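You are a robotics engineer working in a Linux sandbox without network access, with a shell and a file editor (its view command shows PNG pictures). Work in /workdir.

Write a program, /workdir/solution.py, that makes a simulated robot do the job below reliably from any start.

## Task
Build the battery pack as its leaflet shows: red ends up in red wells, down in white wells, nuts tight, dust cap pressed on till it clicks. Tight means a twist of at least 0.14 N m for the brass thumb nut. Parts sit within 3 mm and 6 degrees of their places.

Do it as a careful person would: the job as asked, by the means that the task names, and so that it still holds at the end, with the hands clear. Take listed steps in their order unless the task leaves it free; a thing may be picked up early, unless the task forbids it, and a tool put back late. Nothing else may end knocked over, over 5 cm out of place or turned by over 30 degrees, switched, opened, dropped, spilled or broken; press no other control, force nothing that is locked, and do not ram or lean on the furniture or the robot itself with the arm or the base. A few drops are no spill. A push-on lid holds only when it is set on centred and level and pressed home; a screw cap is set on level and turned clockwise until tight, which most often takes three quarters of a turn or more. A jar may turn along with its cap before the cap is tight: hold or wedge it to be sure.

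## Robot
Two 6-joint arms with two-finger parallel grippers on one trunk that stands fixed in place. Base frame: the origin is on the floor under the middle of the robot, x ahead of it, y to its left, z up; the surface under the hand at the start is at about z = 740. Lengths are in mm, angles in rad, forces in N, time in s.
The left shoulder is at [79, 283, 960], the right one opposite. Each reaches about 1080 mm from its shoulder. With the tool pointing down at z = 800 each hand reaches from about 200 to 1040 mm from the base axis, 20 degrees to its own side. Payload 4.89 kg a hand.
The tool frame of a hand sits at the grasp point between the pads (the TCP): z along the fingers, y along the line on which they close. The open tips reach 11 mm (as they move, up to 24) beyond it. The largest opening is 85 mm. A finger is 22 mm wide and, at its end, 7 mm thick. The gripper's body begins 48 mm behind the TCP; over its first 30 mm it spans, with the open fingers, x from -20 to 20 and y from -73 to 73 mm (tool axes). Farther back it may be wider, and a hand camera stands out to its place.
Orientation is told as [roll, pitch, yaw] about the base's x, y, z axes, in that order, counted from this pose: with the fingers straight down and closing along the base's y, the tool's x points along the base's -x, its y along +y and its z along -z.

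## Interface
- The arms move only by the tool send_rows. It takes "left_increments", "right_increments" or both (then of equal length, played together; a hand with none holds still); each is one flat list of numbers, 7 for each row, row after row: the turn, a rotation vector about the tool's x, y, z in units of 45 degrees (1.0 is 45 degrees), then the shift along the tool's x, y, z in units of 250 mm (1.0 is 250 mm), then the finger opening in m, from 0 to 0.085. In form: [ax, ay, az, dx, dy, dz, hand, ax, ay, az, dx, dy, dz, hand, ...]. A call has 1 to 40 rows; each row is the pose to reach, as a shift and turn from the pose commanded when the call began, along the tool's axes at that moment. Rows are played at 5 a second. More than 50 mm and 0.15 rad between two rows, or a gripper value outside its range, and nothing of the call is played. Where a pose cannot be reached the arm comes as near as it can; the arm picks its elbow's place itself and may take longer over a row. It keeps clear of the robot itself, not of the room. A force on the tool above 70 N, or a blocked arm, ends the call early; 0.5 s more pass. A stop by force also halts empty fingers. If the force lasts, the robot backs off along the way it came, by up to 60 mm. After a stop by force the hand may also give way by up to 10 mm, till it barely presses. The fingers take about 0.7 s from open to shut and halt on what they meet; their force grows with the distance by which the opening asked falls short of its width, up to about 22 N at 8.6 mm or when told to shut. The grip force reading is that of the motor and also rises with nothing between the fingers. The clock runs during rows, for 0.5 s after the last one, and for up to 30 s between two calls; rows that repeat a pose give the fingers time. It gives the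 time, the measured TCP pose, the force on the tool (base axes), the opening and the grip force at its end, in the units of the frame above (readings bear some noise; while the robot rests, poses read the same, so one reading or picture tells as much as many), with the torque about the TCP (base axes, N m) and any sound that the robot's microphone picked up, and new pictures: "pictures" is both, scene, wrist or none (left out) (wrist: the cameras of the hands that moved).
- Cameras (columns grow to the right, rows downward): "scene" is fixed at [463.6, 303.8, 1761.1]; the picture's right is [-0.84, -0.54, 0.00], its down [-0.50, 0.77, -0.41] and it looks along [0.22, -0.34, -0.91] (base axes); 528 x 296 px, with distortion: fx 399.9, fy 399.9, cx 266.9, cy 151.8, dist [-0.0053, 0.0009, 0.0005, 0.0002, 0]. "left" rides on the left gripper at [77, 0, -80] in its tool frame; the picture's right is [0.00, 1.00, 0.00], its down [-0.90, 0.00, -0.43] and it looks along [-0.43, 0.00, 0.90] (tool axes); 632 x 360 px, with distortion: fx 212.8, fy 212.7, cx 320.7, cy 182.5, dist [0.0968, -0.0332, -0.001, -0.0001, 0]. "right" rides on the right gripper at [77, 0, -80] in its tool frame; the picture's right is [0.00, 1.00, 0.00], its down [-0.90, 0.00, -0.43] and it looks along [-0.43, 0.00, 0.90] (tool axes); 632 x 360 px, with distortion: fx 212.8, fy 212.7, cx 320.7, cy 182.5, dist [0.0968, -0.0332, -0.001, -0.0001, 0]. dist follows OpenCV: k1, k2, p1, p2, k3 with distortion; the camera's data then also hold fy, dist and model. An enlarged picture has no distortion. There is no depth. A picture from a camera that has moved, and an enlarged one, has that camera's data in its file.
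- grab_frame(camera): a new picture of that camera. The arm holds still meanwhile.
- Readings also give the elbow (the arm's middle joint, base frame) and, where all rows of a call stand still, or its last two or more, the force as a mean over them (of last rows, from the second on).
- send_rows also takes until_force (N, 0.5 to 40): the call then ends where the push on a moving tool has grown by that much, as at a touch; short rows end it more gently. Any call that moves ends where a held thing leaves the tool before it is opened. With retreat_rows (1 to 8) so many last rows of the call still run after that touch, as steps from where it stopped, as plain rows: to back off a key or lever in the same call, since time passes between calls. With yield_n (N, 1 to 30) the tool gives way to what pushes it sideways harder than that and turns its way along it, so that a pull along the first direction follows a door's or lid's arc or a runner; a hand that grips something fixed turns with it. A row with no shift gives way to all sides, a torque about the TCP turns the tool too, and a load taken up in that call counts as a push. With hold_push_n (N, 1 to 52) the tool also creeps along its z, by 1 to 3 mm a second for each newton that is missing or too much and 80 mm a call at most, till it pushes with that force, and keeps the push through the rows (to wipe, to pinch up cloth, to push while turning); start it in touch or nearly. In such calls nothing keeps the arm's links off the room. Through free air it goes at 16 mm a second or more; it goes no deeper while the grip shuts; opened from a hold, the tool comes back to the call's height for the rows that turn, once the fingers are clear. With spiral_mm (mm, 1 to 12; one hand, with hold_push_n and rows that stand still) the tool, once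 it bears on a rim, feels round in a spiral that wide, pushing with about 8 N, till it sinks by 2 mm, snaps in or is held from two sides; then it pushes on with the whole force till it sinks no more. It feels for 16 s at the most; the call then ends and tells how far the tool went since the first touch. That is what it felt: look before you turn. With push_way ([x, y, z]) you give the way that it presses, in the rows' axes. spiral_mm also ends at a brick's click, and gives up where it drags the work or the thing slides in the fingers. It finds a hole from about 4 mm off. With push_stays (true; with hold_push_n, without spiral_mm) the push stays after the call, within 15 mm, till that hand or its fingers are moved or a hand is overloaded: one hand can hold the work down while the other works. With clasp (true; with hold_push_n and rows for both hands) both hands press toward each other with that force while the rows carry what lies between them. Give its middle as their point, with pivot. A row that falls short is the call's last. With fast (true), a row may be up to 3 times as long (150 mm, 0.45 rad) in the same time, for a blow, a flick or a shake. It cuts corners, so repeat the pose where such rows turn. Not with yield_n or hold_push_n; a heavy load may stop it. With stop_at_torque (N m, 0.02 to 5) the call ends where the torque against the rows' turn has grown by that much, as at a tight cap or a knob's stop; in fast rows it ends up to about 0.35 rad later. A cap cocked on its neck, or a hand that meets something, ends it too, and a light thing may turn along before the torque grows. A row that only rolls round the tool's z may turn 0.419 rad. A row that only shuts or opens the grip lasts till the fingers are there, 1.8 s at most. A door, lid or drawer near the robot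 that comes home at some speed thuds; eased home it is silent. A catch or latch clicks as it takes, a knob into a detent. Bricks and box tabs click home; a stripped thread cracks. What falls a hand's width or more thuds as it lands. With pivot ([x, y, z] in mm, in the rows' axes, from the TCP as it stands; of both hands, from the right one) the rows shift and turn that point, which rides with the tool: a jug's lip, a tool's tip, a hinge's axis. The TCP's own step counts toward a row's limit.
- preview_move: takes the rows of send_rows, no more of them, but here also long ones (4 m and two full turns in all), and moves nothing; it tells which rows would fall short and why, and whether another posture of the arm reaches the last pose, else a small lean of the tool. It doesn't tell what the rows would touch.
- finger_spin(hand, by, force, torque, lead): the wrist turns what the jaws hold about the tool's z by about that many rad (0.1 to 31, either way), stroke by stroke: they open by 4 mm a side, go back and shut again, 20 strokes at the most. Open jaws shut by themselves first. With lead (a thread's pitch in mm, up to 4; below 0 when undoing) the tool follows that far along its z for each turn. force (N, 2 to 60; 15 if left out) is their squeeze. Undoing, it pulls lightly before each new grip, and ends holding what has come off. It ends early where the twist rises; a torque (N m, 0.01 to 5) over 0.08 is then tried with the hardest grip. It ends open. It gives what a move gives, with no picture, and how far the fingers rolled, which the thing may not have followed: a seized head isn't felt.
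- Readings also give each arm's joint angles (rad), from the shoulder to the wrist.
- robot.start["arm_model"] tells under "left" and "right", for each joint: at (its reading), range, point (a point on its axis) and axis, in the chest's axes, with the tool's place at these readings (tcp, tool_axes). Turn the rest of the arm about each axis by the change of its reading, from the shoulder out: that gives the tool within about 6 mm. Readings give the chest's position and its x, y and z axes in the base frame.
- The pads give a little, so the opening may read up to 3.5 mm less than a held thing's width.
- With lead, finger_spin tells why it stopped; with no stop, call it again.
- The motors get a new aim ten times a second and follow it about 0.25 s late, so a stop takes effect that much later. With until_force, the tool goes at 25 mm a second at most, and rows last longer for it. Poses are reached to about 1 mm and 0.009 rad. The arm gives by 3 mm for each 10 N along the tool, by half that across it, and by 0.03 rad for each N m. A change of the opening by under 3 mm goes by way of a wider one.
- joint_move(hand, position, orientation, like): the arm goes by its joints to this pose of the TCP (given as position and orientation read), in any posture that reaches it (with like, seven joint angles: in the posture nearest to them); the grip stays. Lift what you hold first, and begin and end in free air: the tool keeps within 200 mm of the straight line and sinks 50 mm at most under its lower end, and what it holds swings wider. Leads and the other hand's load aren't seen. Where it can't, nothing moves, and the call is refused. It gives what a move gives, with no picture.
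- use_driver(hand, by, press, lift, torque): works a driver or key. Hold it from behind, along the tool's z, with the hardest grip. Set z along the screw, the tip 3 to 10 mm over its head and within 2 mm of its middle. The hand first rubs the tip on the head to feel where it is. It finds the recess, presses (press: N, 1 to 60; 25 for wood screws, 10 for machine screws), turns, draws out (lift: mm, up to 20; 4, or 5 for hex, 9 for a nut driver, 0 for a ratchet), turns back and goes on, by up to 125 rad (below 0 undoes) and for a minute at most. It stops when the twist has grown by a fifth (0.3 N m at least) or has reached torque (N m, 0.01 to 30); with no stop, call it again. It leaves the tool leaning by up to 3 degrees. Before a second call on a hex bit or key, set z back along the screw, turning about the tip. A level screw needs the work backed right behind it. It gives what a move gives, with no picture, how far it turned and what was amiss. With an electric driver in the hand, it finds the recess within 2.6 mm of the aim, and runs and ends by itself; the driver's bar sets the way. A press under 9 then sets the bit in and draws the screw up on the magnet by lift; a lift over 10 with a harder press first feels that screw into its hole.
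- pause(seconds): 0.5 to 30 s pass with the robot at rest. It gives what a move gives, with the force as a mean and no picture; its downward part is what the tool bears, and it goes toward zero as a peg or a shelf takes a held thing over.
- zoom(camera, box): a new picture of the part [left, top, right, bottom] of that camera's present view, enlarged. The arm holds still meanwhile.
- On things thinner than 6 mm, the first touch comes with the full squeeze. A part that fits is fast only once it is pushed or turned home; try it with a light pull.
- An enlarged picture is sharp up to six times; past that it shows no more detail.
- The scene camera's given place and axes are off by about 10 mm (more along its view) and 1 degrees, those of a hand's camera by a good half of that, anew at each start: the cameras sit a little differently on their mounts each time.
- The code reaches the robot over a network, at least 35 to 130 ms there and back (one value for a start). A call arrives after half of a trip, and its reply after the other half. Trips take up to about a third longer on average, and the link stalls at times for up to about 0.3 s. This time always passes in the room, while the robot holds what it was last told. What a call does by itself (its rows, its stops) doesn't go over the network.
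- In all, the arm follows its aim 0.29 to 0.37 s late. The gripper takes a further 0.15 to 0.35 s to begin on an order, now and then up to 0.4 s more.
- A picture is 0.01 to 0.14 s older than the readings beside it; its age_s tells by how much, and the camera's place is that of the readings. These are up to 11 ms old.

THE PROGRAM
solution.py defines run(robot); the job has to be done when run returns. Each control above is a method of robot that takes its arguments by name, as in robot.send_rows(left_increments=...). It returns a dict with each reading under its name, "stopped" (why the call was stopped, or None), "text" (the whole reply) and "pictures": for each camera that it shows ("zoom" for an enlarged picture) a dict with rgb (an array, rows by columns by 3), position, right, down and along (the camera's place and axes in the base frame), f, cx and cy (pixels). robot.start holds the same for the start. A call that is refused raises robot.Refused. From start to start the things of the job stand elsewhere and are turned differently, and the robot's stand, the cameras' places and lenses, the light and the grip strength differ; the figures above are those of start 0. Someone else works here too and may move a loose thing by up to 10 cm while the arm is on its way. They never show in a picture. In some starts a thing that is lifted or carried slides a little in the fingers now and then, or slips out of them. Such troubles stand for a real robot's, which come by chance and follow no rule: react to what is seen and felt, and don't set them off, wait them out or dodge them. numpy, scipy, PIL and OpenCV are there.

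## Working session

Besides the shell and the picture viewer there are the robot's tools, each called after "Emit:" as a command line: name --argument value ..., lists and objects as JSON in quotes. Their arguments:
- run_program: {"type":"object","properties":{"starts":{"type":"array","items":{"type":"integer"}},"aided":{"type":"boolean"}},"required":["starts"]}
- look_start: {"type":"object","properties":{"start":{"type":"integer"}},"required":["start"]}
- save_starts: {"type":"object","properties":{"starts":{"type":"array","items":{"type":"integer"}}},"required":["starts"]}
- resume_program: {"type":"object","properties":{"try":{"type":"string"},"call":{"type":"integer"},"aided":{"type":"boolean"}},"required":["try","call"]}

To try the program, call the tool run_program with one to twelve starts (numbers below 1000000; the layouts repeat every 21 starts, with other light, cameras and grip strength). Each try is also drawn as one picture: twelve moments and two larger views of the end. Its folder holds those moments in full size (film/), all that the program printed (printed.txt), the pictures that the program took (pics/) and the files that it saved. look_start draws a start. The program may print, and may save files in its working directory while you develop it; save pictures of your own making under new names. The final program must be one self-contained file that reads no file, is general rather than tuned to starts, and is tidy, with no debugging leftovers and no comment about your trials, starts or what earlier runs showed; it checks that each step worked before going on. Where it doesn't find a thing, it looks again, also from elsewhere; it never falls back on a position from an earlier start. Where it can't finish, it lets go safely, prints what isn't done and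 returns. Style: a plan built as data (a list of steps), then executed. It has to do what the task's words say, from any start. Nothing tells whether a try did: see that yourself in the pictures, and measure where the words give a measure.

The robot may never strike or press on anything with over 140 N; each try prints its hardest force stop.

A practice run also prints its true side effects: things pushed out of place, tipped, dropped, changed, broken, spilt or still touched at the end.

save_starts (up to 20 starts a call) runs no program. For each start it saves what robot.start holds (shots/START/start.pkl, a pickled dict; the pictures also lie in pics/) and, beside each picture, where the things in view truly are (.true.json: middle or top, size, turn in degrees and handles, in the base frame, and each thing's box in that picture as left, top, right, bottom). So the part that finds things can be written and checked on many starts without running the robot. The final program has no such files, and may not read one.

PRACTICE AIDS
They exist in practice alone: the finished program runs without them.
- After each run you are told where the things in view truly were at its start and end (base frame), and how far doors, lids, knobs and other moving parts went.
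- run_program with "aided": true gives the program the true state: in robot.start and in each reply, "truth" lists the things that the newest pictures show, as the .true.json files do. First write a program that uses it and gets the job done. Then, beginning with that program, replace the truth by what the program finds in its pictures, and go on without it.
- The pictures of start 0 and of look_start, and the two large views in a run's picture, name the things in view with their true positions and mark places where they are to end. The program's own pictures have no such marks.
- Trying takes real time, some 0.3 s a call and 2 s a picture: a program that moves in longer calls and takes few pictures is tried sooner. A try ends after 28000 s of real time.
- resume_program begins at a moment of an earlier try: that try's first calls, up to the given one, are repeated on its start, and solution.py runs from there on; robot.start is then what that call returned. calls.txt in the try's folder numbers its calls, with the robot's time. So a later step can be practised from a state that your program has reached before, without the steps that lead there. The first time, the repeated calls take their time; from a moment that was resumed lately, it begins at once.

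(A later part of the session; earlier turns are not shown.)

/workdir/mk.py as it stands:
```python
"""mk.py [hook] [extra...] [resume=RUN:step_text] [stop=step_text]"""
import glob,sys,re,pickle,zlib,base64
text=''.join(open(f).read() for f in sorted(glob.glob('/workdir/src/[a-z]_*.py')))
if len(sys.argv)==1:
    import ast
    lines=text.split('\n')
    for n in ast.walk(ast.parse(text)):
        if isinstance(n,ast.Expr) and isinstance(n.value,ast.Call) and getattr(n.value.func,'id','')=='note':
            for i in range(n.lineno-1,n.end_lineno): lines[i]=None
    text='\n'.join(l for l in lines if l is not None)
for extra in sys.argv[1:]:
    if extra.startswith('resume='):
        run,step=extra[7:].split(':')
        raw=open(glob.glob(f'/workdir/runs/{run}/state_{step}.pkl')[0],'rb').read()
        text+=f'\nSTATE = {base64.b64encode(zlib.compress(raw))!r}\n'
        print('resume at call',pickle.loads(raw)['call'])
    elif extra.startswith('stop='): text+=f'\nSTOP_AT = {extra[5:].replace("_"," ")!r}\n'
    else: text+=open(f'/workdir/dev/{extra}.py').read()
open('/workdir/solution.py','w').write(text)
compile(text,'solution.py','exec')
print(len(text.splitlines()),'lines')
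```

```bash
cd /workdir && cat dev/hook.py dev/tell.py dev/probe.py dev/corner.py; wc -l src/*
```

```text
# ---- development hook
import pickle, time as _time, traceback
np.set_printoptions(precision=2, suppress=True, linewidth=200)
_S = dict(n=0, link=None, log=[], t0=_time.time(), bench=None)
_F = open('log.txt', 'w')
def note(text, *rest):
    t = _S['link'].reading['time_s'] if _S['link'] else 0
    if rest and isinstance(rest[0], Fit):
        fit, before = rest[:2]
        d = inverse(before) @ fit.pose
        line = f'{text} sup {fit.support:.2f}/{fit.count} at {fit.pose[:3, 3]} d {d[:3, 3]} {np.degrees(turn_of(d))}'
        shape = rest[2] if len(rest) > 2 else CASE
        view = rest[3] if len(rest) > 3 else _S['view']
        _S['n'] += 1
        im = view.rgb.copy()
        pts = [view.project(m[1], fit.pose) for m in fit.matches if m[0] is view]
        pts = pts[0] if pts else expected_edges(view, shape, fit.pose, (), False)[1]
        for u, v in pts:
            cv2.circle(im, (int(round(u * 16)), int(round(v * 16))), 12, (255, 0, 255) if shape.name != 'cell' else (0, 255, 255), -1, cv2.LINE_AA, 4)
        cv2.putText(im, f"{_S['n']} {text} {fit.support:.2f}", (5, 18), 0, 0.6, (0, 0, 0), 2)
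        cv2.imwrite(f"o{_S['n']:03d}.jpg", im[..., ::-1])
        line = f"#{_S['n']} v{view.index} " + line
    else:
        line = ' '.join(str(x) for x in (text, *rest))
    _F.write(f"{t:6.1f} c{_S.get('calls', 0)} {line}\n"); _F.flush()
_do = Link.do
def _do2(self, control, **a):
    _S['link'] = self
    r = _do(self, control, **a)
    _S['calls'] = _S.get('calls', 0) + 1
    if r.get('stopped') and 'until_force' not in a: note('STOP', r['stopped'])
    for k in r:
        if 'sound' in k or 'hear' in k: note('SOUND', k, r[k])
    return r
Link.do = _do2
_view = Hand.view
def _view2(self, box):
    picture = self.link.do('zoom', camera=self.name, box=[int(v) for v in box])['pictures']['zoom']
    v = View(picture, self.camera, self.tool, round(self.gap))
    v.index = len(_S['log'])
    pic = {k: x for k, x in picture.items() if k != 'rgb'}
    _S['log'].append(dict(pic=pic, call=_S['calls'], side=self.name, tool=self.tool, gap=self.gap, error=self.camera.error, mat=self.camera.mat,
                          held=_name(self.held), grip=self.grip, truth=self.link.reading.get('truth'),
                          known=[(_name(s), f) for s, f in _S['bench'].things()] if _S['bench'] and _S['bench'].case is not None else []))
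    _S['view'] = v
    return v
Hand.view = _view2
_cal = calibrate
def calibrate(views, guesses):
    case = _cal(views, guesses); c = views[0].camera
    note('calib', c.error[:3, 3], turn_of(c.error) * 1000, case[:2, 3], round(np.degrees(heading(case)), 2))
    return case
_take = take
def take(bench, g):
    note(f'grasp {g.hand.name} {g.part.shape.name} at {g.part.pose[:2, 3]} cost {g.cost:.1f} yaw {yaw_of(g.tool):.2f} lean {g.lean} w {g.hold.width} tilt {tilt(g.tool @ DOWN):.2f} rise {g.rise:.1f}')
    return _take(bench, g)
_survey = Bench.survey
def _survey2(self):
    _S['bench'] = self
    _survey(self)
    note('survey', [(p.shape.name[:7], *p.pose[:2, 3].astype(int).tolist()) for p in self.loose])
Bench.survey = _survey2
def _name(shape): return shape and [k for k, x in globals().items() if x is shape][0]
_carry_out = carry_out
def carry_out(bench, step):
    note('==', step.text)
    if step.text == globals().get('STOP_AT'): return False
    ok = _carry_out(bench, step)
    T = bench.hands[0].link.reading.get('truth')
    if T and (step.shape in (NUT, LID, BOARD, CAP)):
        note('truth', [(t['name'][-4:], *map(int, t['centre']), int(t['yaw']), t['tilt']) for t in T if t['name'][-3:] in ('nut', 'ase', 'lid', 'cap') and t['centre'][2] > 760 or 'monitor' in t['name'] and step.shape is BOARD])
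    return ok
_print = print
def print(*a):
    note('PRINT', *a); _print(*a)
_run = run
def run(robot):
    try:
        _run(robot)
    except Exception:
        note(traceback.format_exc()); _print(traceback.format_exc()[-700:])
    finally:
        note('real', round(_time.time() - _S['t0']), 'cpu', round(_time.process_time()))
        pickle.dump(_S['log'], open('views.pkl', 'wb'))
_fetch = fetch
def fetch(bench, step):
    if bench.hands[0].link.reading['time_s'] > 3300:
        step.failures = 99
        raise Trouble('out of development time')
    return _fetch(bench, step)


_seek = Bench.seek
def _seek2(self):
    name = self.astray.shape.name
    def tell():
        T = self.hands[0].link.reading.get('truth') or []
        key = {'cell': 'purple', 'cell grid': 'grid'}.get(name, name)
        note('  truth', [(*map(int, t['centre']), int(t['yaw']), t['tilt']) for t in T if key in t['name']])
    try:
        _seek(self)
    finally:
        tell()
    p = self.loose[0]
    note('  found', p.shape.middle(p.pose)[:3, 3], np.degrees(tilt(p.pose)).round(), p.awry)
Bench.seek = _seek2


def _rel(bench, hand, tag):
    r = hand.link.do('zoom', camera=hand.name, box=[0, 0, 632, 360])
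    T = r.get('truth') or []
    case = [t for t in T if t['name'][-3:] == 'ase']
    if not case: return
    nuts = sorted([t for t in T if t['name'][-3:] == 'nut' and t['centre'][2] > 800], key=lambda t: -carry(inverse(bench.case), t['centre'])[0])
    note('REL', tag, 'case', case[0]['centre'], case[0]['yaw'], 'nuts', [(round((t['yaw'] - case[0]['yaw']) % 360), t['centre'][2]) for t in nuts])
_carry_out2 = carry_out
def carry_out(bench, step):
    ok = _carry_out2(bench, step)
    hand = bench.nearest_hand(bench.case)
    if step.skill in (snug, tighten):
        _rel(bench, hand, step.text)
    if step.shape is CAP and ok:
        for x in STUDS:
            s = Step('', None, NUT, shift(x, 0, 91))
            try:
                hand, goal = reach_nut(bench, s, HOLDS[NUT][0], 32)
            except Trouble:
                continue
            for torque in (0.14, 0.17, 0.2, 0.23):
                hand.move(goal)
                hand.set_fingers(0)
                force = hand.read('finger_force')
                st = hand.play([hand.aim @ spin(0.03 * row) for row in range(1, 11)], stop_at_torque=torque)
                hand.set_fingers(32)
                _rel(bench, hand, f'probe {x} {torque} {bool(st)} F {force}')
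                if not st: break
            withdraw(bench, hand)
    return ok


# ---- development: lay the board against the case; slide the case at later stages
_lower_in = lower_in
def lower_in(bench, hand, step, seat):
    if step.shape is BOARD and not getattr(step, 'dropped', 0) and _S['inject']:
        step.dropped = 1
        points = np.vstack([bench.ground[CASE.beside(bench.case, bench.ground) > 12]] + [p.skin for p in bench.loose])
        best = None
        for yaw, side, x, half in itertools.product((0, np.pi), (1, -1), range(0, 75, 5), (0, np.pi)):
            foot = bench.case @ spin(yaw) @ shift(x, side * 62, 4)
            flat = foot @ pose(turn=(0, -np.pi / 2, 0)) @ spin(np.pi / 2 + half)
            tool = foot @ pose(turn=(0, -0.5, 0)) @ spin(np.pi / 2 + half) @ inverse(hand.grip)
            gap = BOARD.beside(flat, points).min()
            if gap > -2 and clearance(hand, tool, 30, bench.obstacles()) > 2 and hand.reaches(shift(z=120) @ tool):
                score = (BOARD.beside(flat, points) < 14).sum()
                if best is None or score > best[0]: best = score, tool, flat
        if best:
            bench.travel(hand, shift(z=20) @ best[1])
            hand.feel(best[1], 3)
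            note('INJECT', best[0], best[2][:3, 3])
            let_go(bench, hand, 25)
            hand.move(hand.aim @ shift(z=-70))
            raise Trouble('injected')
    return _lower_in(bench, hand, step, seat)
_carry_out3 = carry_out
def carry_out(bench, step):
    if step.text == 'cell 1':
        _S['rng'] = np.random.default_rng(int(bench.case[0, 3] * 7))
        _S['inject'] = True
    if step.text in ('sleeve 1', 'cell grid', 'contact board', 'lid', 'thumb nut 1') and _S['rng'].random() < 0.4:
        side = min((1, -1), key=lambda s: -np.linalg.norm(carry(bench.case, (0, 60 * s, 0))[:2] - (650, 0)))
        try:
            draw_case_off(bench, Part(BOARD, bench.case @ shift(_S['rng'].uniform(0, 64), side * 62, 4) @ pose(turn=(0, -np.pi / 2, 0)) @ spin(np.pi / 2)))
        except Trouble as t:
            print('draw test:', t)
    return _carry_out3(bench, step)
   380 src/a_shapes.py
   597 src/b_vision.py
   186 src/c_hands.py
   379 src/d_bench.py
   564 src/e_skills.py
   117 src/f_plan.py
  2223 total
```

```bash
cd /workdir && cat src/e_skills.py
```

```text
# ---------------------------------------------------------------- taking parts up

@dataclass(frozen=True, eq=False)
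class Hold:
    """A way to grip a part."""
    width: float
    tips: float             # height of the finger tips over the part's foot
    turn: float = 0.0       # from the part's y to the line on which the fingers close
    aside: float = 0.0      # from the part's middle, across that line
    forward: float = 0.0    # the same, growing with the lean
    footing: np.ndarray = field(default_factory=pose)       # the side that counts as the foot

    def tool(self, lean):
        tips = (np.copysign(self.aside, lean) + self.forward * np.sin(lean), 0,
                self.tips * np.cos(lean) + 11 * abs(np.sin(lean)))
        tool = tool_pose(tips, 0, lean) @ shift(z=-tip_reach(self.width))
        return self.footing @ spin(self.turn) @ tool

    @property
    def finger_ends(self):
        """The corners of the finger tips, open and closed, in the tool frame."""
        return [(x, y * (gap / 2 + 7), tip_reach(gap))
                for gap in (self.width, self.opening) for x in (11, -11) for y in (1, -1)]

    @property
    def opening(self):
        return min(self.width + 13, Hand.OPEN)


def plate_holds(length, width):
    return [Hold(width, 1.3), Hold(length, 1.3, np.pi / 2, 27)]


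HOLDS = {CELL_RED_UP: [Hold(21, 51)], CELL_RED_DOWN: [Hold(21, 51)],
         BOARD: [Hold(7, 58.5), Hold(52, 50, np.pi / 2)], SLEEVE: [Hold(13, 12)],
         GRID: plate_holds(80, 65), CONTACTS: plate_holds(76, 58), LID: plate_holds(76, 58),
         NUT: [Hold(22, 3, forward=8.5)], CAP: [Hold(16, 5), Hold(23, 5, np.pi / 2)]}
ON_NUT = Hold(9.5, NUT.height)      # the finger tips on its top, astride the stud
LEANS = (0, 0.15, -0.15, 0.3, -0.3, 0.45, -0.45, 0.6, -0.6, 0.8, -0.8, 1.0, -1.0)
MOST_LEAN, HOVER = 1.1, 105
SNUG, TIGHT = 0.06, 0.2         # twists in N m


@lru_cache
def holds_from_below(shape):
    """Holds with which a part that lies on its head is tipped over."""
    return [replace(hold, footing=shape.flip) for hold in HOLDS[shape] if shape not in UPSIDE_DOWN]


@lru_cache
def holds_from_the_side(shape):
    """Holds by foot and top, with which a fallen part is taken out of a corner."""
    holds = []
    for quarter in (0, np.pi / 2)[:1 + bool(shape.period)]:
        half, thickness = carry(spin(-quarter), shape.skin)[:, 1].max(), shape.levels[-1]
        side = spin(quarter) @ pose((0, -half, thickness / 2), (-np.pi / 2, 0, 0))
        tips = max(1.3, 2 * half - 18)
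        holds += [Hold(thickness, tips, turn, footing=side) for turn in (0, np.pi)]
    return holds


def most_upright(shape, grip):
    """The pose on the level 0, as upright as the hand allows, in which it can let go of a part."""
    swing, rest = swing_of(inverse(grip)), np.eye(4)
    excess = 1 - MOST_LEAN / max(np.linalg.norm(swing), MOST_LEAN)
    for share in np.linspace(excess, 1, 20) if excess else ():
        rest = pose(turn=-share * swing) @ shift(z=-shape.height / 2)
        rest = shift(z=-carry(rest, shape.skin)[:, 2].min()) @ rest
        tool, width = rest @ inverse(grip), min(2 * np.abs(carry(grip, shape.skin)[:, 1]).max(), 80)
        if (carry(tool, gripper(round(width)).skin)[:, 2].min() > 0.3
                and carry(tool, CAMERA_CORNERS)[:, 2].min() > 12):
            break
    return rest


@dataclass
class Grasp:
    hand: Hand
    part: Part
    hold: Hold
    lean: float
    shape: Shape            # what the part is in the hand, which may take it upside down
    turn: np.ndarray        # from the part's frame to that shape's
    rise: float = 0.0       # to keep the finger tips off what the part lies on
    narrow: bool = False    # the fingers open only just wider than the part
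    room: float = 0.0       # between the hand and what stands about
    cost: float = 0.0

    @property
    def tool(self):
        return shift(z=self.rise) @ self.part.pose @ self.turn @ self.hold.tool(self.lean)

    @property
    def opening(self):
        return self.hold.width + 5 if self.narrow else self.hold.opening

    @property
    def bite(self):
        """How far the part stands behind the finger tips."""
        local = carry(inverse(self.tool), self.part.skin)
        return tip_reach(self.hold.width) - local[np.abs(local[:, 0]) < 25, 2].min()


@lru_cache(None)
def tilt_left(shape, hold, lean):
    """How far from upright a part is when it is put down after this kind of grasp."""
    return tilt(most_upright(shape, inverse(hold.tool(lean))))


def seat_for(bench, hand, grip, step):
    """The best of a step's seats that the hand can serve with this grip, or None."""
    best, best_cost = None, np.inf
    for turn in step.turns:
        seat = step.seat @ spin(turn)
        tool = bench.case @ seat @ inverse(grip)
        above = shift(z=STUD_TOP + 14 - seat[2, 3]) @ tool
        crosswise = step.crosswise and abs((inverse(bench.case) @ tool)[0, 1]) > 0.5
        if tilt(tool @ DOWN) < 0.12 and hand.reaches(tool, above) and not crosswise:
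            cost = hand.awkwardness(tool)
            if cost < best_cost:
                best, best_cost = seat, cost
    return best


def grasps_on(hand, part, lean):
    """All grasps with this lean that the hand can reach."""
    ways, holds = [(part.shape, np.eye(4))], HOLDS[part.shape]
    if part.awry:
        holds = holds + (holds_from_below(part.shape) if lean else holds_from_the_side(part.shape))
        if part.shape in UPSIDE_DOWN:
            ways.append((UPSIDE_DOWN[part.shape], part.shape.upending))
    floor = max(TABLE, part.skin[:, 2].min()) + 1
    turns = np.arange(0, 2 * np.pi, part.shape.period or np.pi / 12)
    for (shape, flip), (rank, hold), turn in itertools.product(ways, enumerate(holds), turns):
        grasp = Grasp(hand, part, hold, lean, shape, flip @ spin(turn))
        if part.awry:
            grasp.rise = max(0, floor - carry(grasp.tool, hold.finger_ends)[:, 2].min())
        tool, left = grasp.tool, tilt_left(shape, hold, lean)
        if (tilt(tool @ DOWN) < MOST_LEAN and grasp.rise < 6
                and hand.reaches(tool, shift(z=20) @ tool)
                and (left or carry(hold.tool(lean), CAMERA_CORNERS)[:, 2].min() > 15)):
            grasp.cost = (2 * min(rank, 1) + 4 * grasp.rise
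                          + 40 * (left > 0) + 100 * max(0, left - 1))
            yield grasp


def choose_grasp(bench, parts, step):
    """The grasp with most room that, if possible, needs no second grasp."""
    grasps = []
    for part in parts:
        points = bench.obstacles(but=part)
        for lean, hand in itertools.product(LEANS, bench.hands):
            if lean and min((grasp.cost for grasp in grasps), default=np.inf) < 20 + 20 * abs(lean):
                break
            for grasp in grasps_on(hand, part, lean):
                tool, hold, suits = grasp.tool, grasp.hold, grasp.shape is step.shape
                room = grasp.room = clearance(hand, tool, hold.opening, points)
                if room < 3 and len(bench.failed_grasps) % 2:
                    grasp.narrow = True
                    room = clearance(hand, tool, grasp.opening, points)
                direct = not (lean or hold.aside or part.awry) and (
                    not suits or seat_for(bench, hand, inverse(hold.tool(0)), step) is not None)
                grasp.cost += (8 * max(0, 5 - room) + 0.3 * max(0, 20 - room) + 20 * (not direct)
                               + 20 * max(abs(lean), tilt(tool @ DOWN)) + 8 * (not suits)
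                               + hand.awkwardness(tool) + 3 * (hand.side * tool[1, 3] < -50)
                               + sum(15 * (old.hold is hold) * (1 + (old.lean == lean))
                                     for old in bench.failed_grasps))
                grasps.append(grasp)
    if not grasps:
        raise Trouble(f'no hand reaches the {step.shape.name}')
    return min(grasps, key=lambda grasp: grasp.cost)


def squared(grip):
    """A measured grip as the closing pads leave it: centred, and turned only about their line."""
    pitch = np.arctan2(grip[0, 2], grip[2, 2])
    upright = pose(turn=(0, -pitch, 0)) @ grip
    turn = np.round(heading(upright) / (np.pi / 2)) * np.pi / 2
    return pose(grip[:3, 3] * (1, 0, 1), (0, pitch, 0)) @ spin(turn)


def line_up(bench, grasp):
    """Brings the open fingers up to a part and measures it; tells whether the grasp stands."""
    hand, part = grasp.hand, grasp.part
    shape, planned = part.shape, part.pose
    bench.travel(hand, hand.within_reach(grasp.tool @ shift(z=-HOVER)), Hand.OPEN)
    first = hand.look(corners(shape, planned, 8)) if part.sought else bench.measure_part(hand, part)
    if not first:
        return bench.miss(part)
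    if part.shape is not shape or apart(planned, part.pose) > 8 or not hand.reaches(grasp.tool):
        return False
    hand.move(hand.within_reach(grasp.tool @ shift(z=-grasp.bite - 45)), opening=grasp.opening)
    hand.move(grasp.tool @ shift(z=-grasp.bite - 12))
    second, others = hand.look(corners(shape, part.pose, 8)), bench.things(but=part)
    fit = refine([first, second], shape, part.pose, ON_TABLE, others, part.awry, 2.0)
    near = refine([second], shape, fit.pose, ON_TABLE, others, part.awry)
    note(f'near {fit.support:.2f} {(near.pose - fit.pose)[:2, 3]}', near, part.pose, shape, second)
    if near.support < (0.3 if part.awry else 0.45):
        if part.sought:
            bench.failed_grasps.append(grasp)
        return bench.miss(part)
    part.pose = nearest_turn(fit.pose, part.pose, shape.period)
    return True


def take(bench, grasp):
    """Picks a part up, unless it has to be sought or planned for anew."""
    def give_up(why):
        bench.failed_grasps.append(grasp)
        hand.set_fingers(grasp.opening)
        hand.move(hand.aim @ shift(z=-grasp.bite - 10), pace=0.5)
        raise Trouble(f'the fingers {why} the {part.shape.name}')

    hand, part, hold = grasp.hand, grasp.part, grasp.hold
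    if not line_up(bench, grasp):
        return
    hand.move(grasp.tool @ shift(z=-grasp.bite - 5))
    if hand.feel(grasp.tool, 4, 3):
        if (inverse(hand.aim) @ grasp.tool)[2, 3] > 3:
            give_up('met something beside')
        hand.move(hand.aim @ shift(z=-0.5))
    grip = inverse(hand.tool) @ part.pose @ grasp.turn
    grip = squared(grip @ hold.footing) @ inverse(hold.footing)
    hand.set_fingers(0)
    note(f'gap {hand.gap:.1f}', grip[:3, 3], (inverse(hand.tool) @ part.pose)[:3, 3])
    if not hold.width - 4.5 < hand.gap < hold.width + 2:
        give_up('did not close on')
    hand.held, hand.grip = grasp.shape, grip
    bench.failed_grasps, bench.case_moves = [], 0
    bench.loose.remove(part)
    bench.clear_ground(part.shape, part.pose)
    hand.move(shift(z=20) @ hand.aim, pace=0.3)
    if part.awry:
        set_aside(bench, hand, fallen=tilt(part.pose @ grasp.turn) > 0.25)


def draw_case_off(bench, part):
    """Pinches a stud and slides the case away from a part that lies against it."""
    def cost(x, angle, pull):
        goal = moved(x, angle, pull)
        return (2 * max(0, 4 - CASE.beside(goal, points).min()) + 8 * abs(angle) + 0.08 * pull
                - CASE.beside(goal, part.skin).clip(0, 35).min() / 2
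                - CASE.beside(goal, part.skin).clip(0, 35).mean())

    def moved(x, angle, pull):
        return bench.case @ shift(-x / 2) @ spin(angle) @ shift(x / 2 + np.copysign(pull, x))

    bench.case_moves += 1
    hand, _ = bench.overlook()
    ground = bench.ground[CASE.beside(bench.case, bench.ground) > 12]
    points = np.vstack([ground] + [other.skin for other in bench.loose if other is not part])
    ways = itertools.product(bench.bare_studs, np.linspace(-0.6, 0.6, 9), (0, 20, 40, 60))
    x, angle, pull = min(ways, key=lambda way: cost(*way))
    tops = [seat[2, 3] + PLATE_TOP for shape, seat in bench.fitted if shape in PLATES]
    pinch = Hold(5, max(tops, default=40) + 3).tool(0)
    stud = bench.case @ shift(x + np.copysign(3, x))
    tool = min((stud @ spin(yaw) @ pinch for yaw in (0, np.pi)), key=hand.awkwardness)
    note('draw case', x, angle, pull, cost(x, angle, pull))
    bench.travel(hand, bench.lifted(hand, tool), 26)
    if not hand.feel(tool, 4, 3):
        hand.set_fingers(0)
        if not hand.feel(moved(x, angle, pull) @ inverse(bench.case) @ tool, 12, 3):
            bench.case = moved(x, angle, pull)
        note('drawn', hand.read('contact_force'), hand.gap)
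        hand.set_fingers(22)
    hand.move(bench.lifted(hand, hand.aim), pace=0.4)
    bench.overlook()


def release(hand, widen):
    hand.held = None
    hand.set_fingers(hand.gap + widen)


def free_place(bench, hand):
    """The pose on the mat, in easy reach, at which the held part and the hand have most room."""
    points, rest = bench.obstacles(), most_upright(hand.held, hand.grip)
    points = points[points[:, 2] > TABLE + 5]
    low, high = bench.mat[0] + 70, bench.mat[1] - 70
    spots = []
    for x, y in itertools.product(np.arange(low[0], 800, 25), np.arange(low[1], high[1], 25)):
        room = np.linalg.norm(points[:, :2] - (x, y), axis=1).min() - hand.held.radius
        spots.append((8 * max(0, 8 - room) - min(room, 60) + 0.03 * np.hypot(x - 600, y), x, y))
    places = []
    for (cost, x, y), yaw in itertools.product(sorted(spots)[:40], np.arange(12) * np.pi / 6):
        place = pose((x, y, TABLE), (0, 0, yaw)) @ rest
        tool = place @ inverse(hand.grip)
        if hand.reaches(tool, shift(z=130) @ tool, tool @ shift(z=-70)):
            room = clearance(hand, tool, Hand.OPEN, points)
            places.append((cost + 8 * max(0, 12 - room) + 4 * hand.awkwardness(tool), place))
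    if not places:
        raise Trouble(f'there is no free spot for the {hand.held.name}')
    return min(places, key=lambda pair: pair[0])[1]


def set_aside(bench, hand, fallen=False):
    """Puts the held part on the mat; one that had fallen has to be looked at again."""
    part = Part(hand.held, free_place(bench, hand))
    bench.travel(hand, shift(z=25) @ part.pose @ inverse(hand.grip))
    hand.feel(shift(z=-4) @ part.pose @ inverse(hand.grip), 2.5, 1.5)
    note('aside', part.pose[:2, 3], (hand.tool @ hand.grip - part.pose)[2, 3], tilt(part.pose))
    release(hand, 11)
    if fallen or tilt(part.pose):
        bench.astray = part
    else:
        bench.loose.insert(0, part)
    hand.move(hand.aim @ shift(z=-65), pace=0.5)


MEETING = pose((540, 0, 1050), (0, 0, np.radians(30)))


def turn_over(bench, giver):
    """Passes a cell to the other hand, which grips its other end."""
    taker, hold = bench.other(giver), HOLDS[giver.held][0]
    nominal = inverse(hold.tool(0))
    flip = giver.held.upending
    cell = MEETING @ pose(turn=(-giver.side * np.pi / 2, 0, 0)) @ shift(z=-giver.held.height / 2)
    bench.travel(giver, pose(cell[:3, 2] * 100) @ cell @ inverse(giver.grip))
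    ready = cell @ flip @ inverse(nominal) @ shift(z=-50)
    bench.travel(taker, ready, hold.opening + 6, alone=False)
    giver.move(cell @ inverse(giver.grip))
    goal = nearest_turn(giver.tool @ giver.grip, cell, 0) @ flip @ inverse(nominal)
    taker.move(goal @ shift(z=-30))
    if taker.feel(goal, 4, 3):
        taker.move(goal @ shift(z=-50))
        raise Trouble('the hands did not meet')
    grip = inverse(taker.tool) @ giver.tool @ giver.grip @ flip
    taker.set_fingers(0)
    note(f'gap {taker.gap:.1f}', taker.read('contact_force'))
    if abs(taker.gap - giver.gap) > 3:
        taker.set_fingers(hold.opening)
        taker.move(goal @ shift(z=-50))
        raise Trouble('the cell was not taken over')
    taker.held = UPSIDE_DOWN[giver.held]
    taker.grip = squared(nearest_turn(grip, nominal, 0))
    release(giver, 15)
    giver.move(giver.aim @ shift(z=-110))
    bench.park(giver)
    return taker


def go_for(bench, parts, step):
    """Takes one of these parts, or first clears away what is in the way of the fingers."""
    ranks = [[p for p in parts if p.awry], [p for p in parts if p.shape is step.shape], parts]
    grasp = choose_grasp(bench, next(filter(None, ranks)), step)
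    part, failures = grasp.part, len(bench.failed_grasps)
    others = [other for other in bench.loose if other is not part]
    in_the_way = [other for other in others if part.shape in PLATES and other.stands_on(part)]
    if failures % 3 == 2:
        in_the_way += [other for other in others if part.lies_against(other.shape, other.pose)]
    if (failures + (grasp.room < 3) > 2 * bench.case_moves + 1 and bench.bare_studs
            and part.lies_against(CASE, bench.case)):
        draw_case_off(bench, part)
    else:
        take(bench, choose_grasp(bench, in_the_way, step) if in_the_way else grasp)


def fetch(bench, step):
    """Ends with the step's part in a hand that can serve its seat."""
    for _ in range(16):
        hand = next((hand for hand in bench.hands if hand.held), None)
        kind = [part for part in bench.loose if part.shape.name == step.shape.name]
        if bench.astray:
            bench.seek()
        elif hand is None and not kind:
            bench.astray = Part(step.shape, bench.case)
        elif hand is None:
            go_for(bench, kind, step)
        elif hand.held is not step.shape and hand.held.name == step.shape.name:
            turn_over(bench, hand)
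        elif hand.held is not step.shape or seat_for(bench, hand, hand.grip, step) is None:
            set_aside(bench, hand)
        else:
            return hand, seat_for(bench, hand, hand.grip, step)
    raise Trouble(f'no {step.shape.name} could be taken up')


# ---------------------------------------------------------------- fitting parts

def search_offsets(spacing):
    """Small shifts to try one after another, the nearest first."""
    offsets = [np.zeros(2)] * 2
    for radius, count in ((spacing, 5), (2 * spacing, 9)):
        angles = np.arange(count) * 4 * np.pi / count
        offsets += list(radius * np.c_[np.cos(angles), np.sin(angles)])
    return offsets


def lower_in(bench, hand, step, seat):
    """Brings the held part over its seat and lowers it, by touch, till it is in."""
    def tool_at(z, offset=(0, 0)):
        return bench.case @ shift(*offset, z - seat[2, 3]) @ seat @ inverse(hand.grip)

    def foot():
        return (inverse(bench.case) @ hand.tool @ hand.grip)[:3, 3]

    bench.travel(hand, tool_at(CARRY))
    if not bench.grip_holds(hand) and not step.failures:
        raise Trouble(f'the {step.shape.name} has slid in the fingers')
    bench.measure_case(hand)
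    hand.move(tool_at(CARRY - 2))
    if hand.feel(tool_at(step.mouth + 4), 4, 4):
        raise Trouble(f'the {step.shape.name} met something above its place')
    offsets = search_offsets(0.7)
    offset, level = offsets.pop(0), step.mouth
    for _ in range(24):
        hand.move(tool_at(level + 2, offset))
        note('from', (foot() - seat[:3, 3]).round(2))
        touched = hand.feel(tool_at(step.depth, offset), 3, 1.5)
        level = foot()[2]
        note(f'peck {offset.round(1)} to {(foot() - seat[:3, 3]).round(2)}', touched,
             hand.read('contact_force'), hand.read('ft_torque'))
        if not touched or level < step.home:
            return
        if level < step.mouth - 2:
            rub = (hand.push() @ bench.case[:3, :3])[:2]
            offset = (foot() - seat[:3, 3])[:2] + 0.5 * rub / max(1, np.linalg.norm(rub))
            note('rub', rub)
        elif offsets and level < step.mouth + 4:
            offset = offsets.pop(0)
        else:
            break
    raise Trouble(f'the {step.shape.name} does not go in')


def withdraw(bench, hand):
    """Takes the fingers straight up, away from the pack, and opens them."""
    hand.move(shift(z=25) @ hand.aim, pace=0.4)
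    hand.move(bench.lifted(hand, hand.aim))
    hand.set_fingers(Hand.OPEN)


def let_go(bench, hand, widen):
    bench.astray = Part(*hand.load[0])
    release(hand, widen)


def note_fitted(bench, step, seat):
    bench.fitted.append((step.shape, seat))
    bench.astray = None


def tamp(bench, hand, step, x, force):
    """Presses on the top of a part with the shut finger tips."""
    top = bench.case @ step.seat @ shift(x, 0, step.shape.levels[-1])
    tool = min((top @ spin(yaw) @ Hold(0, 0).tool(0) for yaw in (0, np.pi)), key=hand.awkwardness)
    bench.travel(hand, shift(z=25) @ tool, 0)
    hand.feel(shift(z=-force / 3) @ tool, force, 1.5)
    note('tamp', hand.tool[2, 3] - tool[2, 3], hand.read('contact_force'))
    withdraw(bench, hand)


def in_place_already(bench, step):
    """Whether a part that left the fingers earlier has found its seat after all."""
    if not bench.astray or apart(bench.astray.pose, bench.case @ step.seat) > 25:
        return False
    try:
        hand, _ = bench.overlook([(step.shape, step.seat)])
        return bench.sits_at(hand, step.shape, step.seat, step.slack, True)
    except Trouble:
        return False


def insert(bench, step):
    if in_place_already(bench, step):
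        return note_fitted(bench, step, step.seat)
    hand, seat = fetch(bench, step)
    lower_in(bench, hand, step, seat)
    let_go(bench, hand, 5)
    withdraw(bench, hand)
    for x in [*step.press_points, None]:
        if bench.sits_at(hand, step.shape, seat):
            return note_fitted(bench, step, seat)
        if x is not None:
            tamp(bench, hand, step, x, 7)
    raise Trouble(f'the {step.shape.name} does not sit in its place')


def at_nut(bench, hand, foot, hold=HOLDS[NUT][0]):
    """The tool pose for this hold on a nut that has its foot at this pose in the case."""
    place = (bench.case @ foot)[:3, 3]
    return pose(place, (0, 0, hand.bearing(tool_pose(place)))) @ hold.tool(0)


def screw_on(bench, step):
    """Sets a nut on its stud and runs it down to just above the lid, which would rock under it."""
    if in_place_already(bench, step):
        hand = bench.nearest_hand(bench.case)
        bench.travel(hand, shift(z=30) @ at_nut(bench, hand, step.seat), 32)
    else:
        hand, seat = fetch(bench, step)
        lower_in(bench, hand, step, seat)
        let_go(bench, hand, 8)
    rise = THREAD_TOP - step.seat[2, 3]
    hand.move(at_nut(bench, hand, step.seat @ shift(z=rise)))
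    left, stopped = (rise - 0.2) / PITCH * 2 * np.pi, None
    while left > 0.3 and not stopped:
        turned, stopped = hand.twirl(min(left, 31), SNUG)
        left -= max(turned, 1)
    withdraw(bench, hand)
    if not bench.sits_at(hand, NUT, step.seat, 2.2):
        raise Trouble('the nut did not run down its thread')
    note_fitted(bench, step, step.seat)


def reach_nut(bench, step, hold, opening):
    """Measures the case and brings the nearer hand to just above this hold on a fitted nut."""
    hand = bench.nearest_hand(bench.case)
    bench.travel(hand, bench.lifted(hand, at_nut(bench, hand, step.seat)), Hand.OPEN)
    bench.measure_case(hand)
    goal = at_nut(bench, hand, step.seat, hold)
    hand.set_fingers(opening)
    hand.move(shift(z=20) @ goal)
    return hand, goal


def snug(bench, step):
    """Turns a nut on till it bears on the lid."""
    hand, goal = reach_nut(bench, step, HOLDS[NUT][0], 32)
    bears = not hand.feel(goal, 4, 3) and hand.twirl(12, SNUG)[1]
    withdraw(bench, hand)
    if not bears:
        raise Trouble('the nut does not bear on the lid')


def tighten(bench, step):
    """Twists a nut with the finger tips pressed on its top, which also holds the pack still."""
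    hand, goal = reach_nut(bench, step, ON_NUT, ON_NUT.width)
    push, tight = min(30 + 3 * step.failures, 42), False
    if hand.feel(shift(z=-5) @ goal, 5) and hand.tool[2, 3] < goal[2, 3] + 2:
        hand.play([hand.aim] * 8, hold_push_n=push)
        note('pressed', hand.tool[2, 3] - goal[2, 3], hand.read('ft_torque'), hand.read('contact_force'))
        rows = [hand.aim @ spin(0.04 * row) for row in range(1, 26)]
        missing = float(np.clip(TIGHT - hand.read('ft_torque')[2], 0.15, 0.27))
        stopped = hand.play(rows, hold_push_n=push, stop_at_torque=missing)
        tight = 'torque' in (stopped or '') or hand.read('ft_torque')[2] > TIGHT
        note('twisted', stopped, hand.read('ft_torque'), hand.read('contact_force'), hand.gap)
    withdraw(bench, hand)
    if not tight:
        raise Trouble('the nut is not tight yet')


def press_on(bench, step):
    """Sets the cap on and presses it till it clicks, if need be with the finger tips."""
    def clicked():
        return any('snap' in sound or 'click' in sound for sound in hand.link.sounds)

    hand = bench.nearest_hand(bench.case)
    if not in_place_already(bench, step):
        hand.link.sounds.clear()
        hand, seat = fetch(bench, step)
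        lower_in(bench, hand, step, seat)
        hand.feel(shift(z=-15) @ hand.aim, 25, 1)
        note('pressed', (inverse(bench.case @ seat) @ hand.tool @ hand.grip)[:3, 3], hand.read('contact_force'))
        let_go(bench, hand, 5)
        withdraw(bench, hand)
    if not clicked():
        tamp(bench, hand, step, 0, 38)
    if not bench.sits_at(hand, CAP, step.seat, 3 if clicked() else 1.5):
        raise Trouble('the cap is not pressed home')
    note_fitted(bench, step, step.seat)
```

```bash
cd /workdir && cat src/f_plan.py
```

```text
# ---------------------------------------------------------------- the plan

ATTEMPTS = 10


@dataclass
class Step:
    text: str
    skill: object
    shape: Shape
    seat: np.ndarray            # the part's final pose in the case's frame
    mouth: float = STUD_TOP     # height of its foot where it begins to engage
    home: float = 0.0           # a touch below this height means that it is in
    depth: float = 0.0          # it is not lowered beyond this height
    turns: tuple = (0, np.pi)   # turns about its upright axis that leave the seat the same
    crosswise: bool = True      # the fingers have room only when they close across the case
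    press_points: tuple = ()    # along the case, where to press on it if it sticks
    slack: float = 3.0          # how far above its seat it counts as set on
    failures: int = 0


def red_wells(bench):
    """For each well, whether it is red rather than white."""
    view = bench.overlook()[1]
    rings = [spot(11.4, DECK, '', x, y).outline(DECK, 1.0)[0] for x, y in WELLS]
    shares = [view.share('red', ring, bench.case) for ring in rings]
    note('wells', np.round(shares, 2))
    return [share > 0.3 for share in shares]


def make_plan(reds):
    """The steps of the leaflet, in its order."""
    plan = [Step(f'cell {number}', insert, CELL_RED_UP if red else CELL_RED_DOWN,
                 shift(x, y, WELL_FLOOR), mouth=DECK, home=DECK - 4, depth=DECK - 6.5,
                 press_points=(0,))
            for number, ((x, y), red) in enumerate(zip(WELLS, reds), 1)]
    plan.append(Step('monitor board', insert, BOARD, shift(z=SLOT_FLOOR), mouth=DECK,
                     home=DECK - 1.3, depth=DECK - 4, press_points=(14, -14, 13, -13)))
    plan += [Step(f'sleeve {number}', insert, SLEEVE, shift(x, 0, DECK), home=45, depth=DECK + 8)
             for number, x in enumerate(STUDS, 1)]
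    plan += [Step('cell grid', insert, GRID, shift(z=52), home=55, depth=48),
             Step('contact board', insert, CONTACTS, shift(z=75), home=79, depth=70,
                  press_points=(0,)),
             Step('lid', insert, LID, shift(z=83), home=87, depth=78, press_points=(22, -22))]
    nuts = {number: shift(x, 0, 91) for number, x in enumerate(STUDS, 1)}
    plan += [Step(f'thumb nut {number}', screw_on, NUT, seat, home=100, depth=94,
                  turns=tuple(np.arange(8) * np.pi / 4), crosswise=False, slack=7)
             for number, seat in nuts.items()]
    plan += [Step(f'{verb} nut {number}', skill, NUT, nuts[number]) for verb, skill, number in [
        ('snug', snug, 2), ('snug', snug, 1), ('tighten', tighten, 1), ('tighten', tighten, 2),
        ('retighten', tighten, 1)]]
    plan.append(Step('dust cap', press_on, CAP, shift(z=91), mouth=100, home=98.5, depth=88,
                     crosswise=False, slack=9))
    return plan


def empty_hands(bench):
    """Stands whatever is held on the mat."""
    for hand in bench.hands:
        if tilt(hand.aim @ DOWN) > 1.3:
            hand.move(hand.aim @ shift(z=-50))
    for hand in bench.hands:
        if hand.held:
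            hand.feel(bench.lifted(hand, hand.aim), 10, 4)
            set_aside(bench, hand)


def carry_out(bench, step):
    """Does a step, starting afresh after any trouble; tells whether it is done."""
    while step.failures < ATTEMPTS:
        try:
            if step.failures:
                empty_hands(bench)
                if not bench.astray and not any(part.awry for part in bench.loose):
                    bench.overlook()
            step.skill(bench, step)
            return True
        except SETBACKS as trouble:
            print(f'{step.text}: {trouble}')
            step.failures += 1
            if isinstance(trouble, Dropped):
                bench.astray = Part(trouble.shape, trouble.frame)
    return False


def prepare(bench):
    """Surveys the table and makes the plan; it is empty if the case is not found."""
    for _ in range(3):
        try:
            bench.survey()
            return make_plan(red_wells(bench))
        except SETBACKS as trouble:
            print(f'survey: {trouble}')
    return []


def stand_clear(bench):
    """Leaves nothing in the fingers and takes the hands away."""
    for hand in bench.hands * 2:
        try:
            empty_hands(bench)
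            bench.park(hand)
        except SETBACKS as trouble:
            print(f'standing clear: {trouble}')


def run(robot):
    bench = Bench(robot)
    plan = prepare(bench)
    undone = list(itertools.dropwhile(lambda step: carry_out(bench, step), plan))
    stand_clear(bench)
    if plan and not undone:
        print('The battery pack is built.')
    else:
        print('Not done:', ', '.join(step.text for step in undone) or 'all steps')
```

```bash
cd /workdir && python3 mk.py hook tell probe corner
```

```text
2400 lines
```

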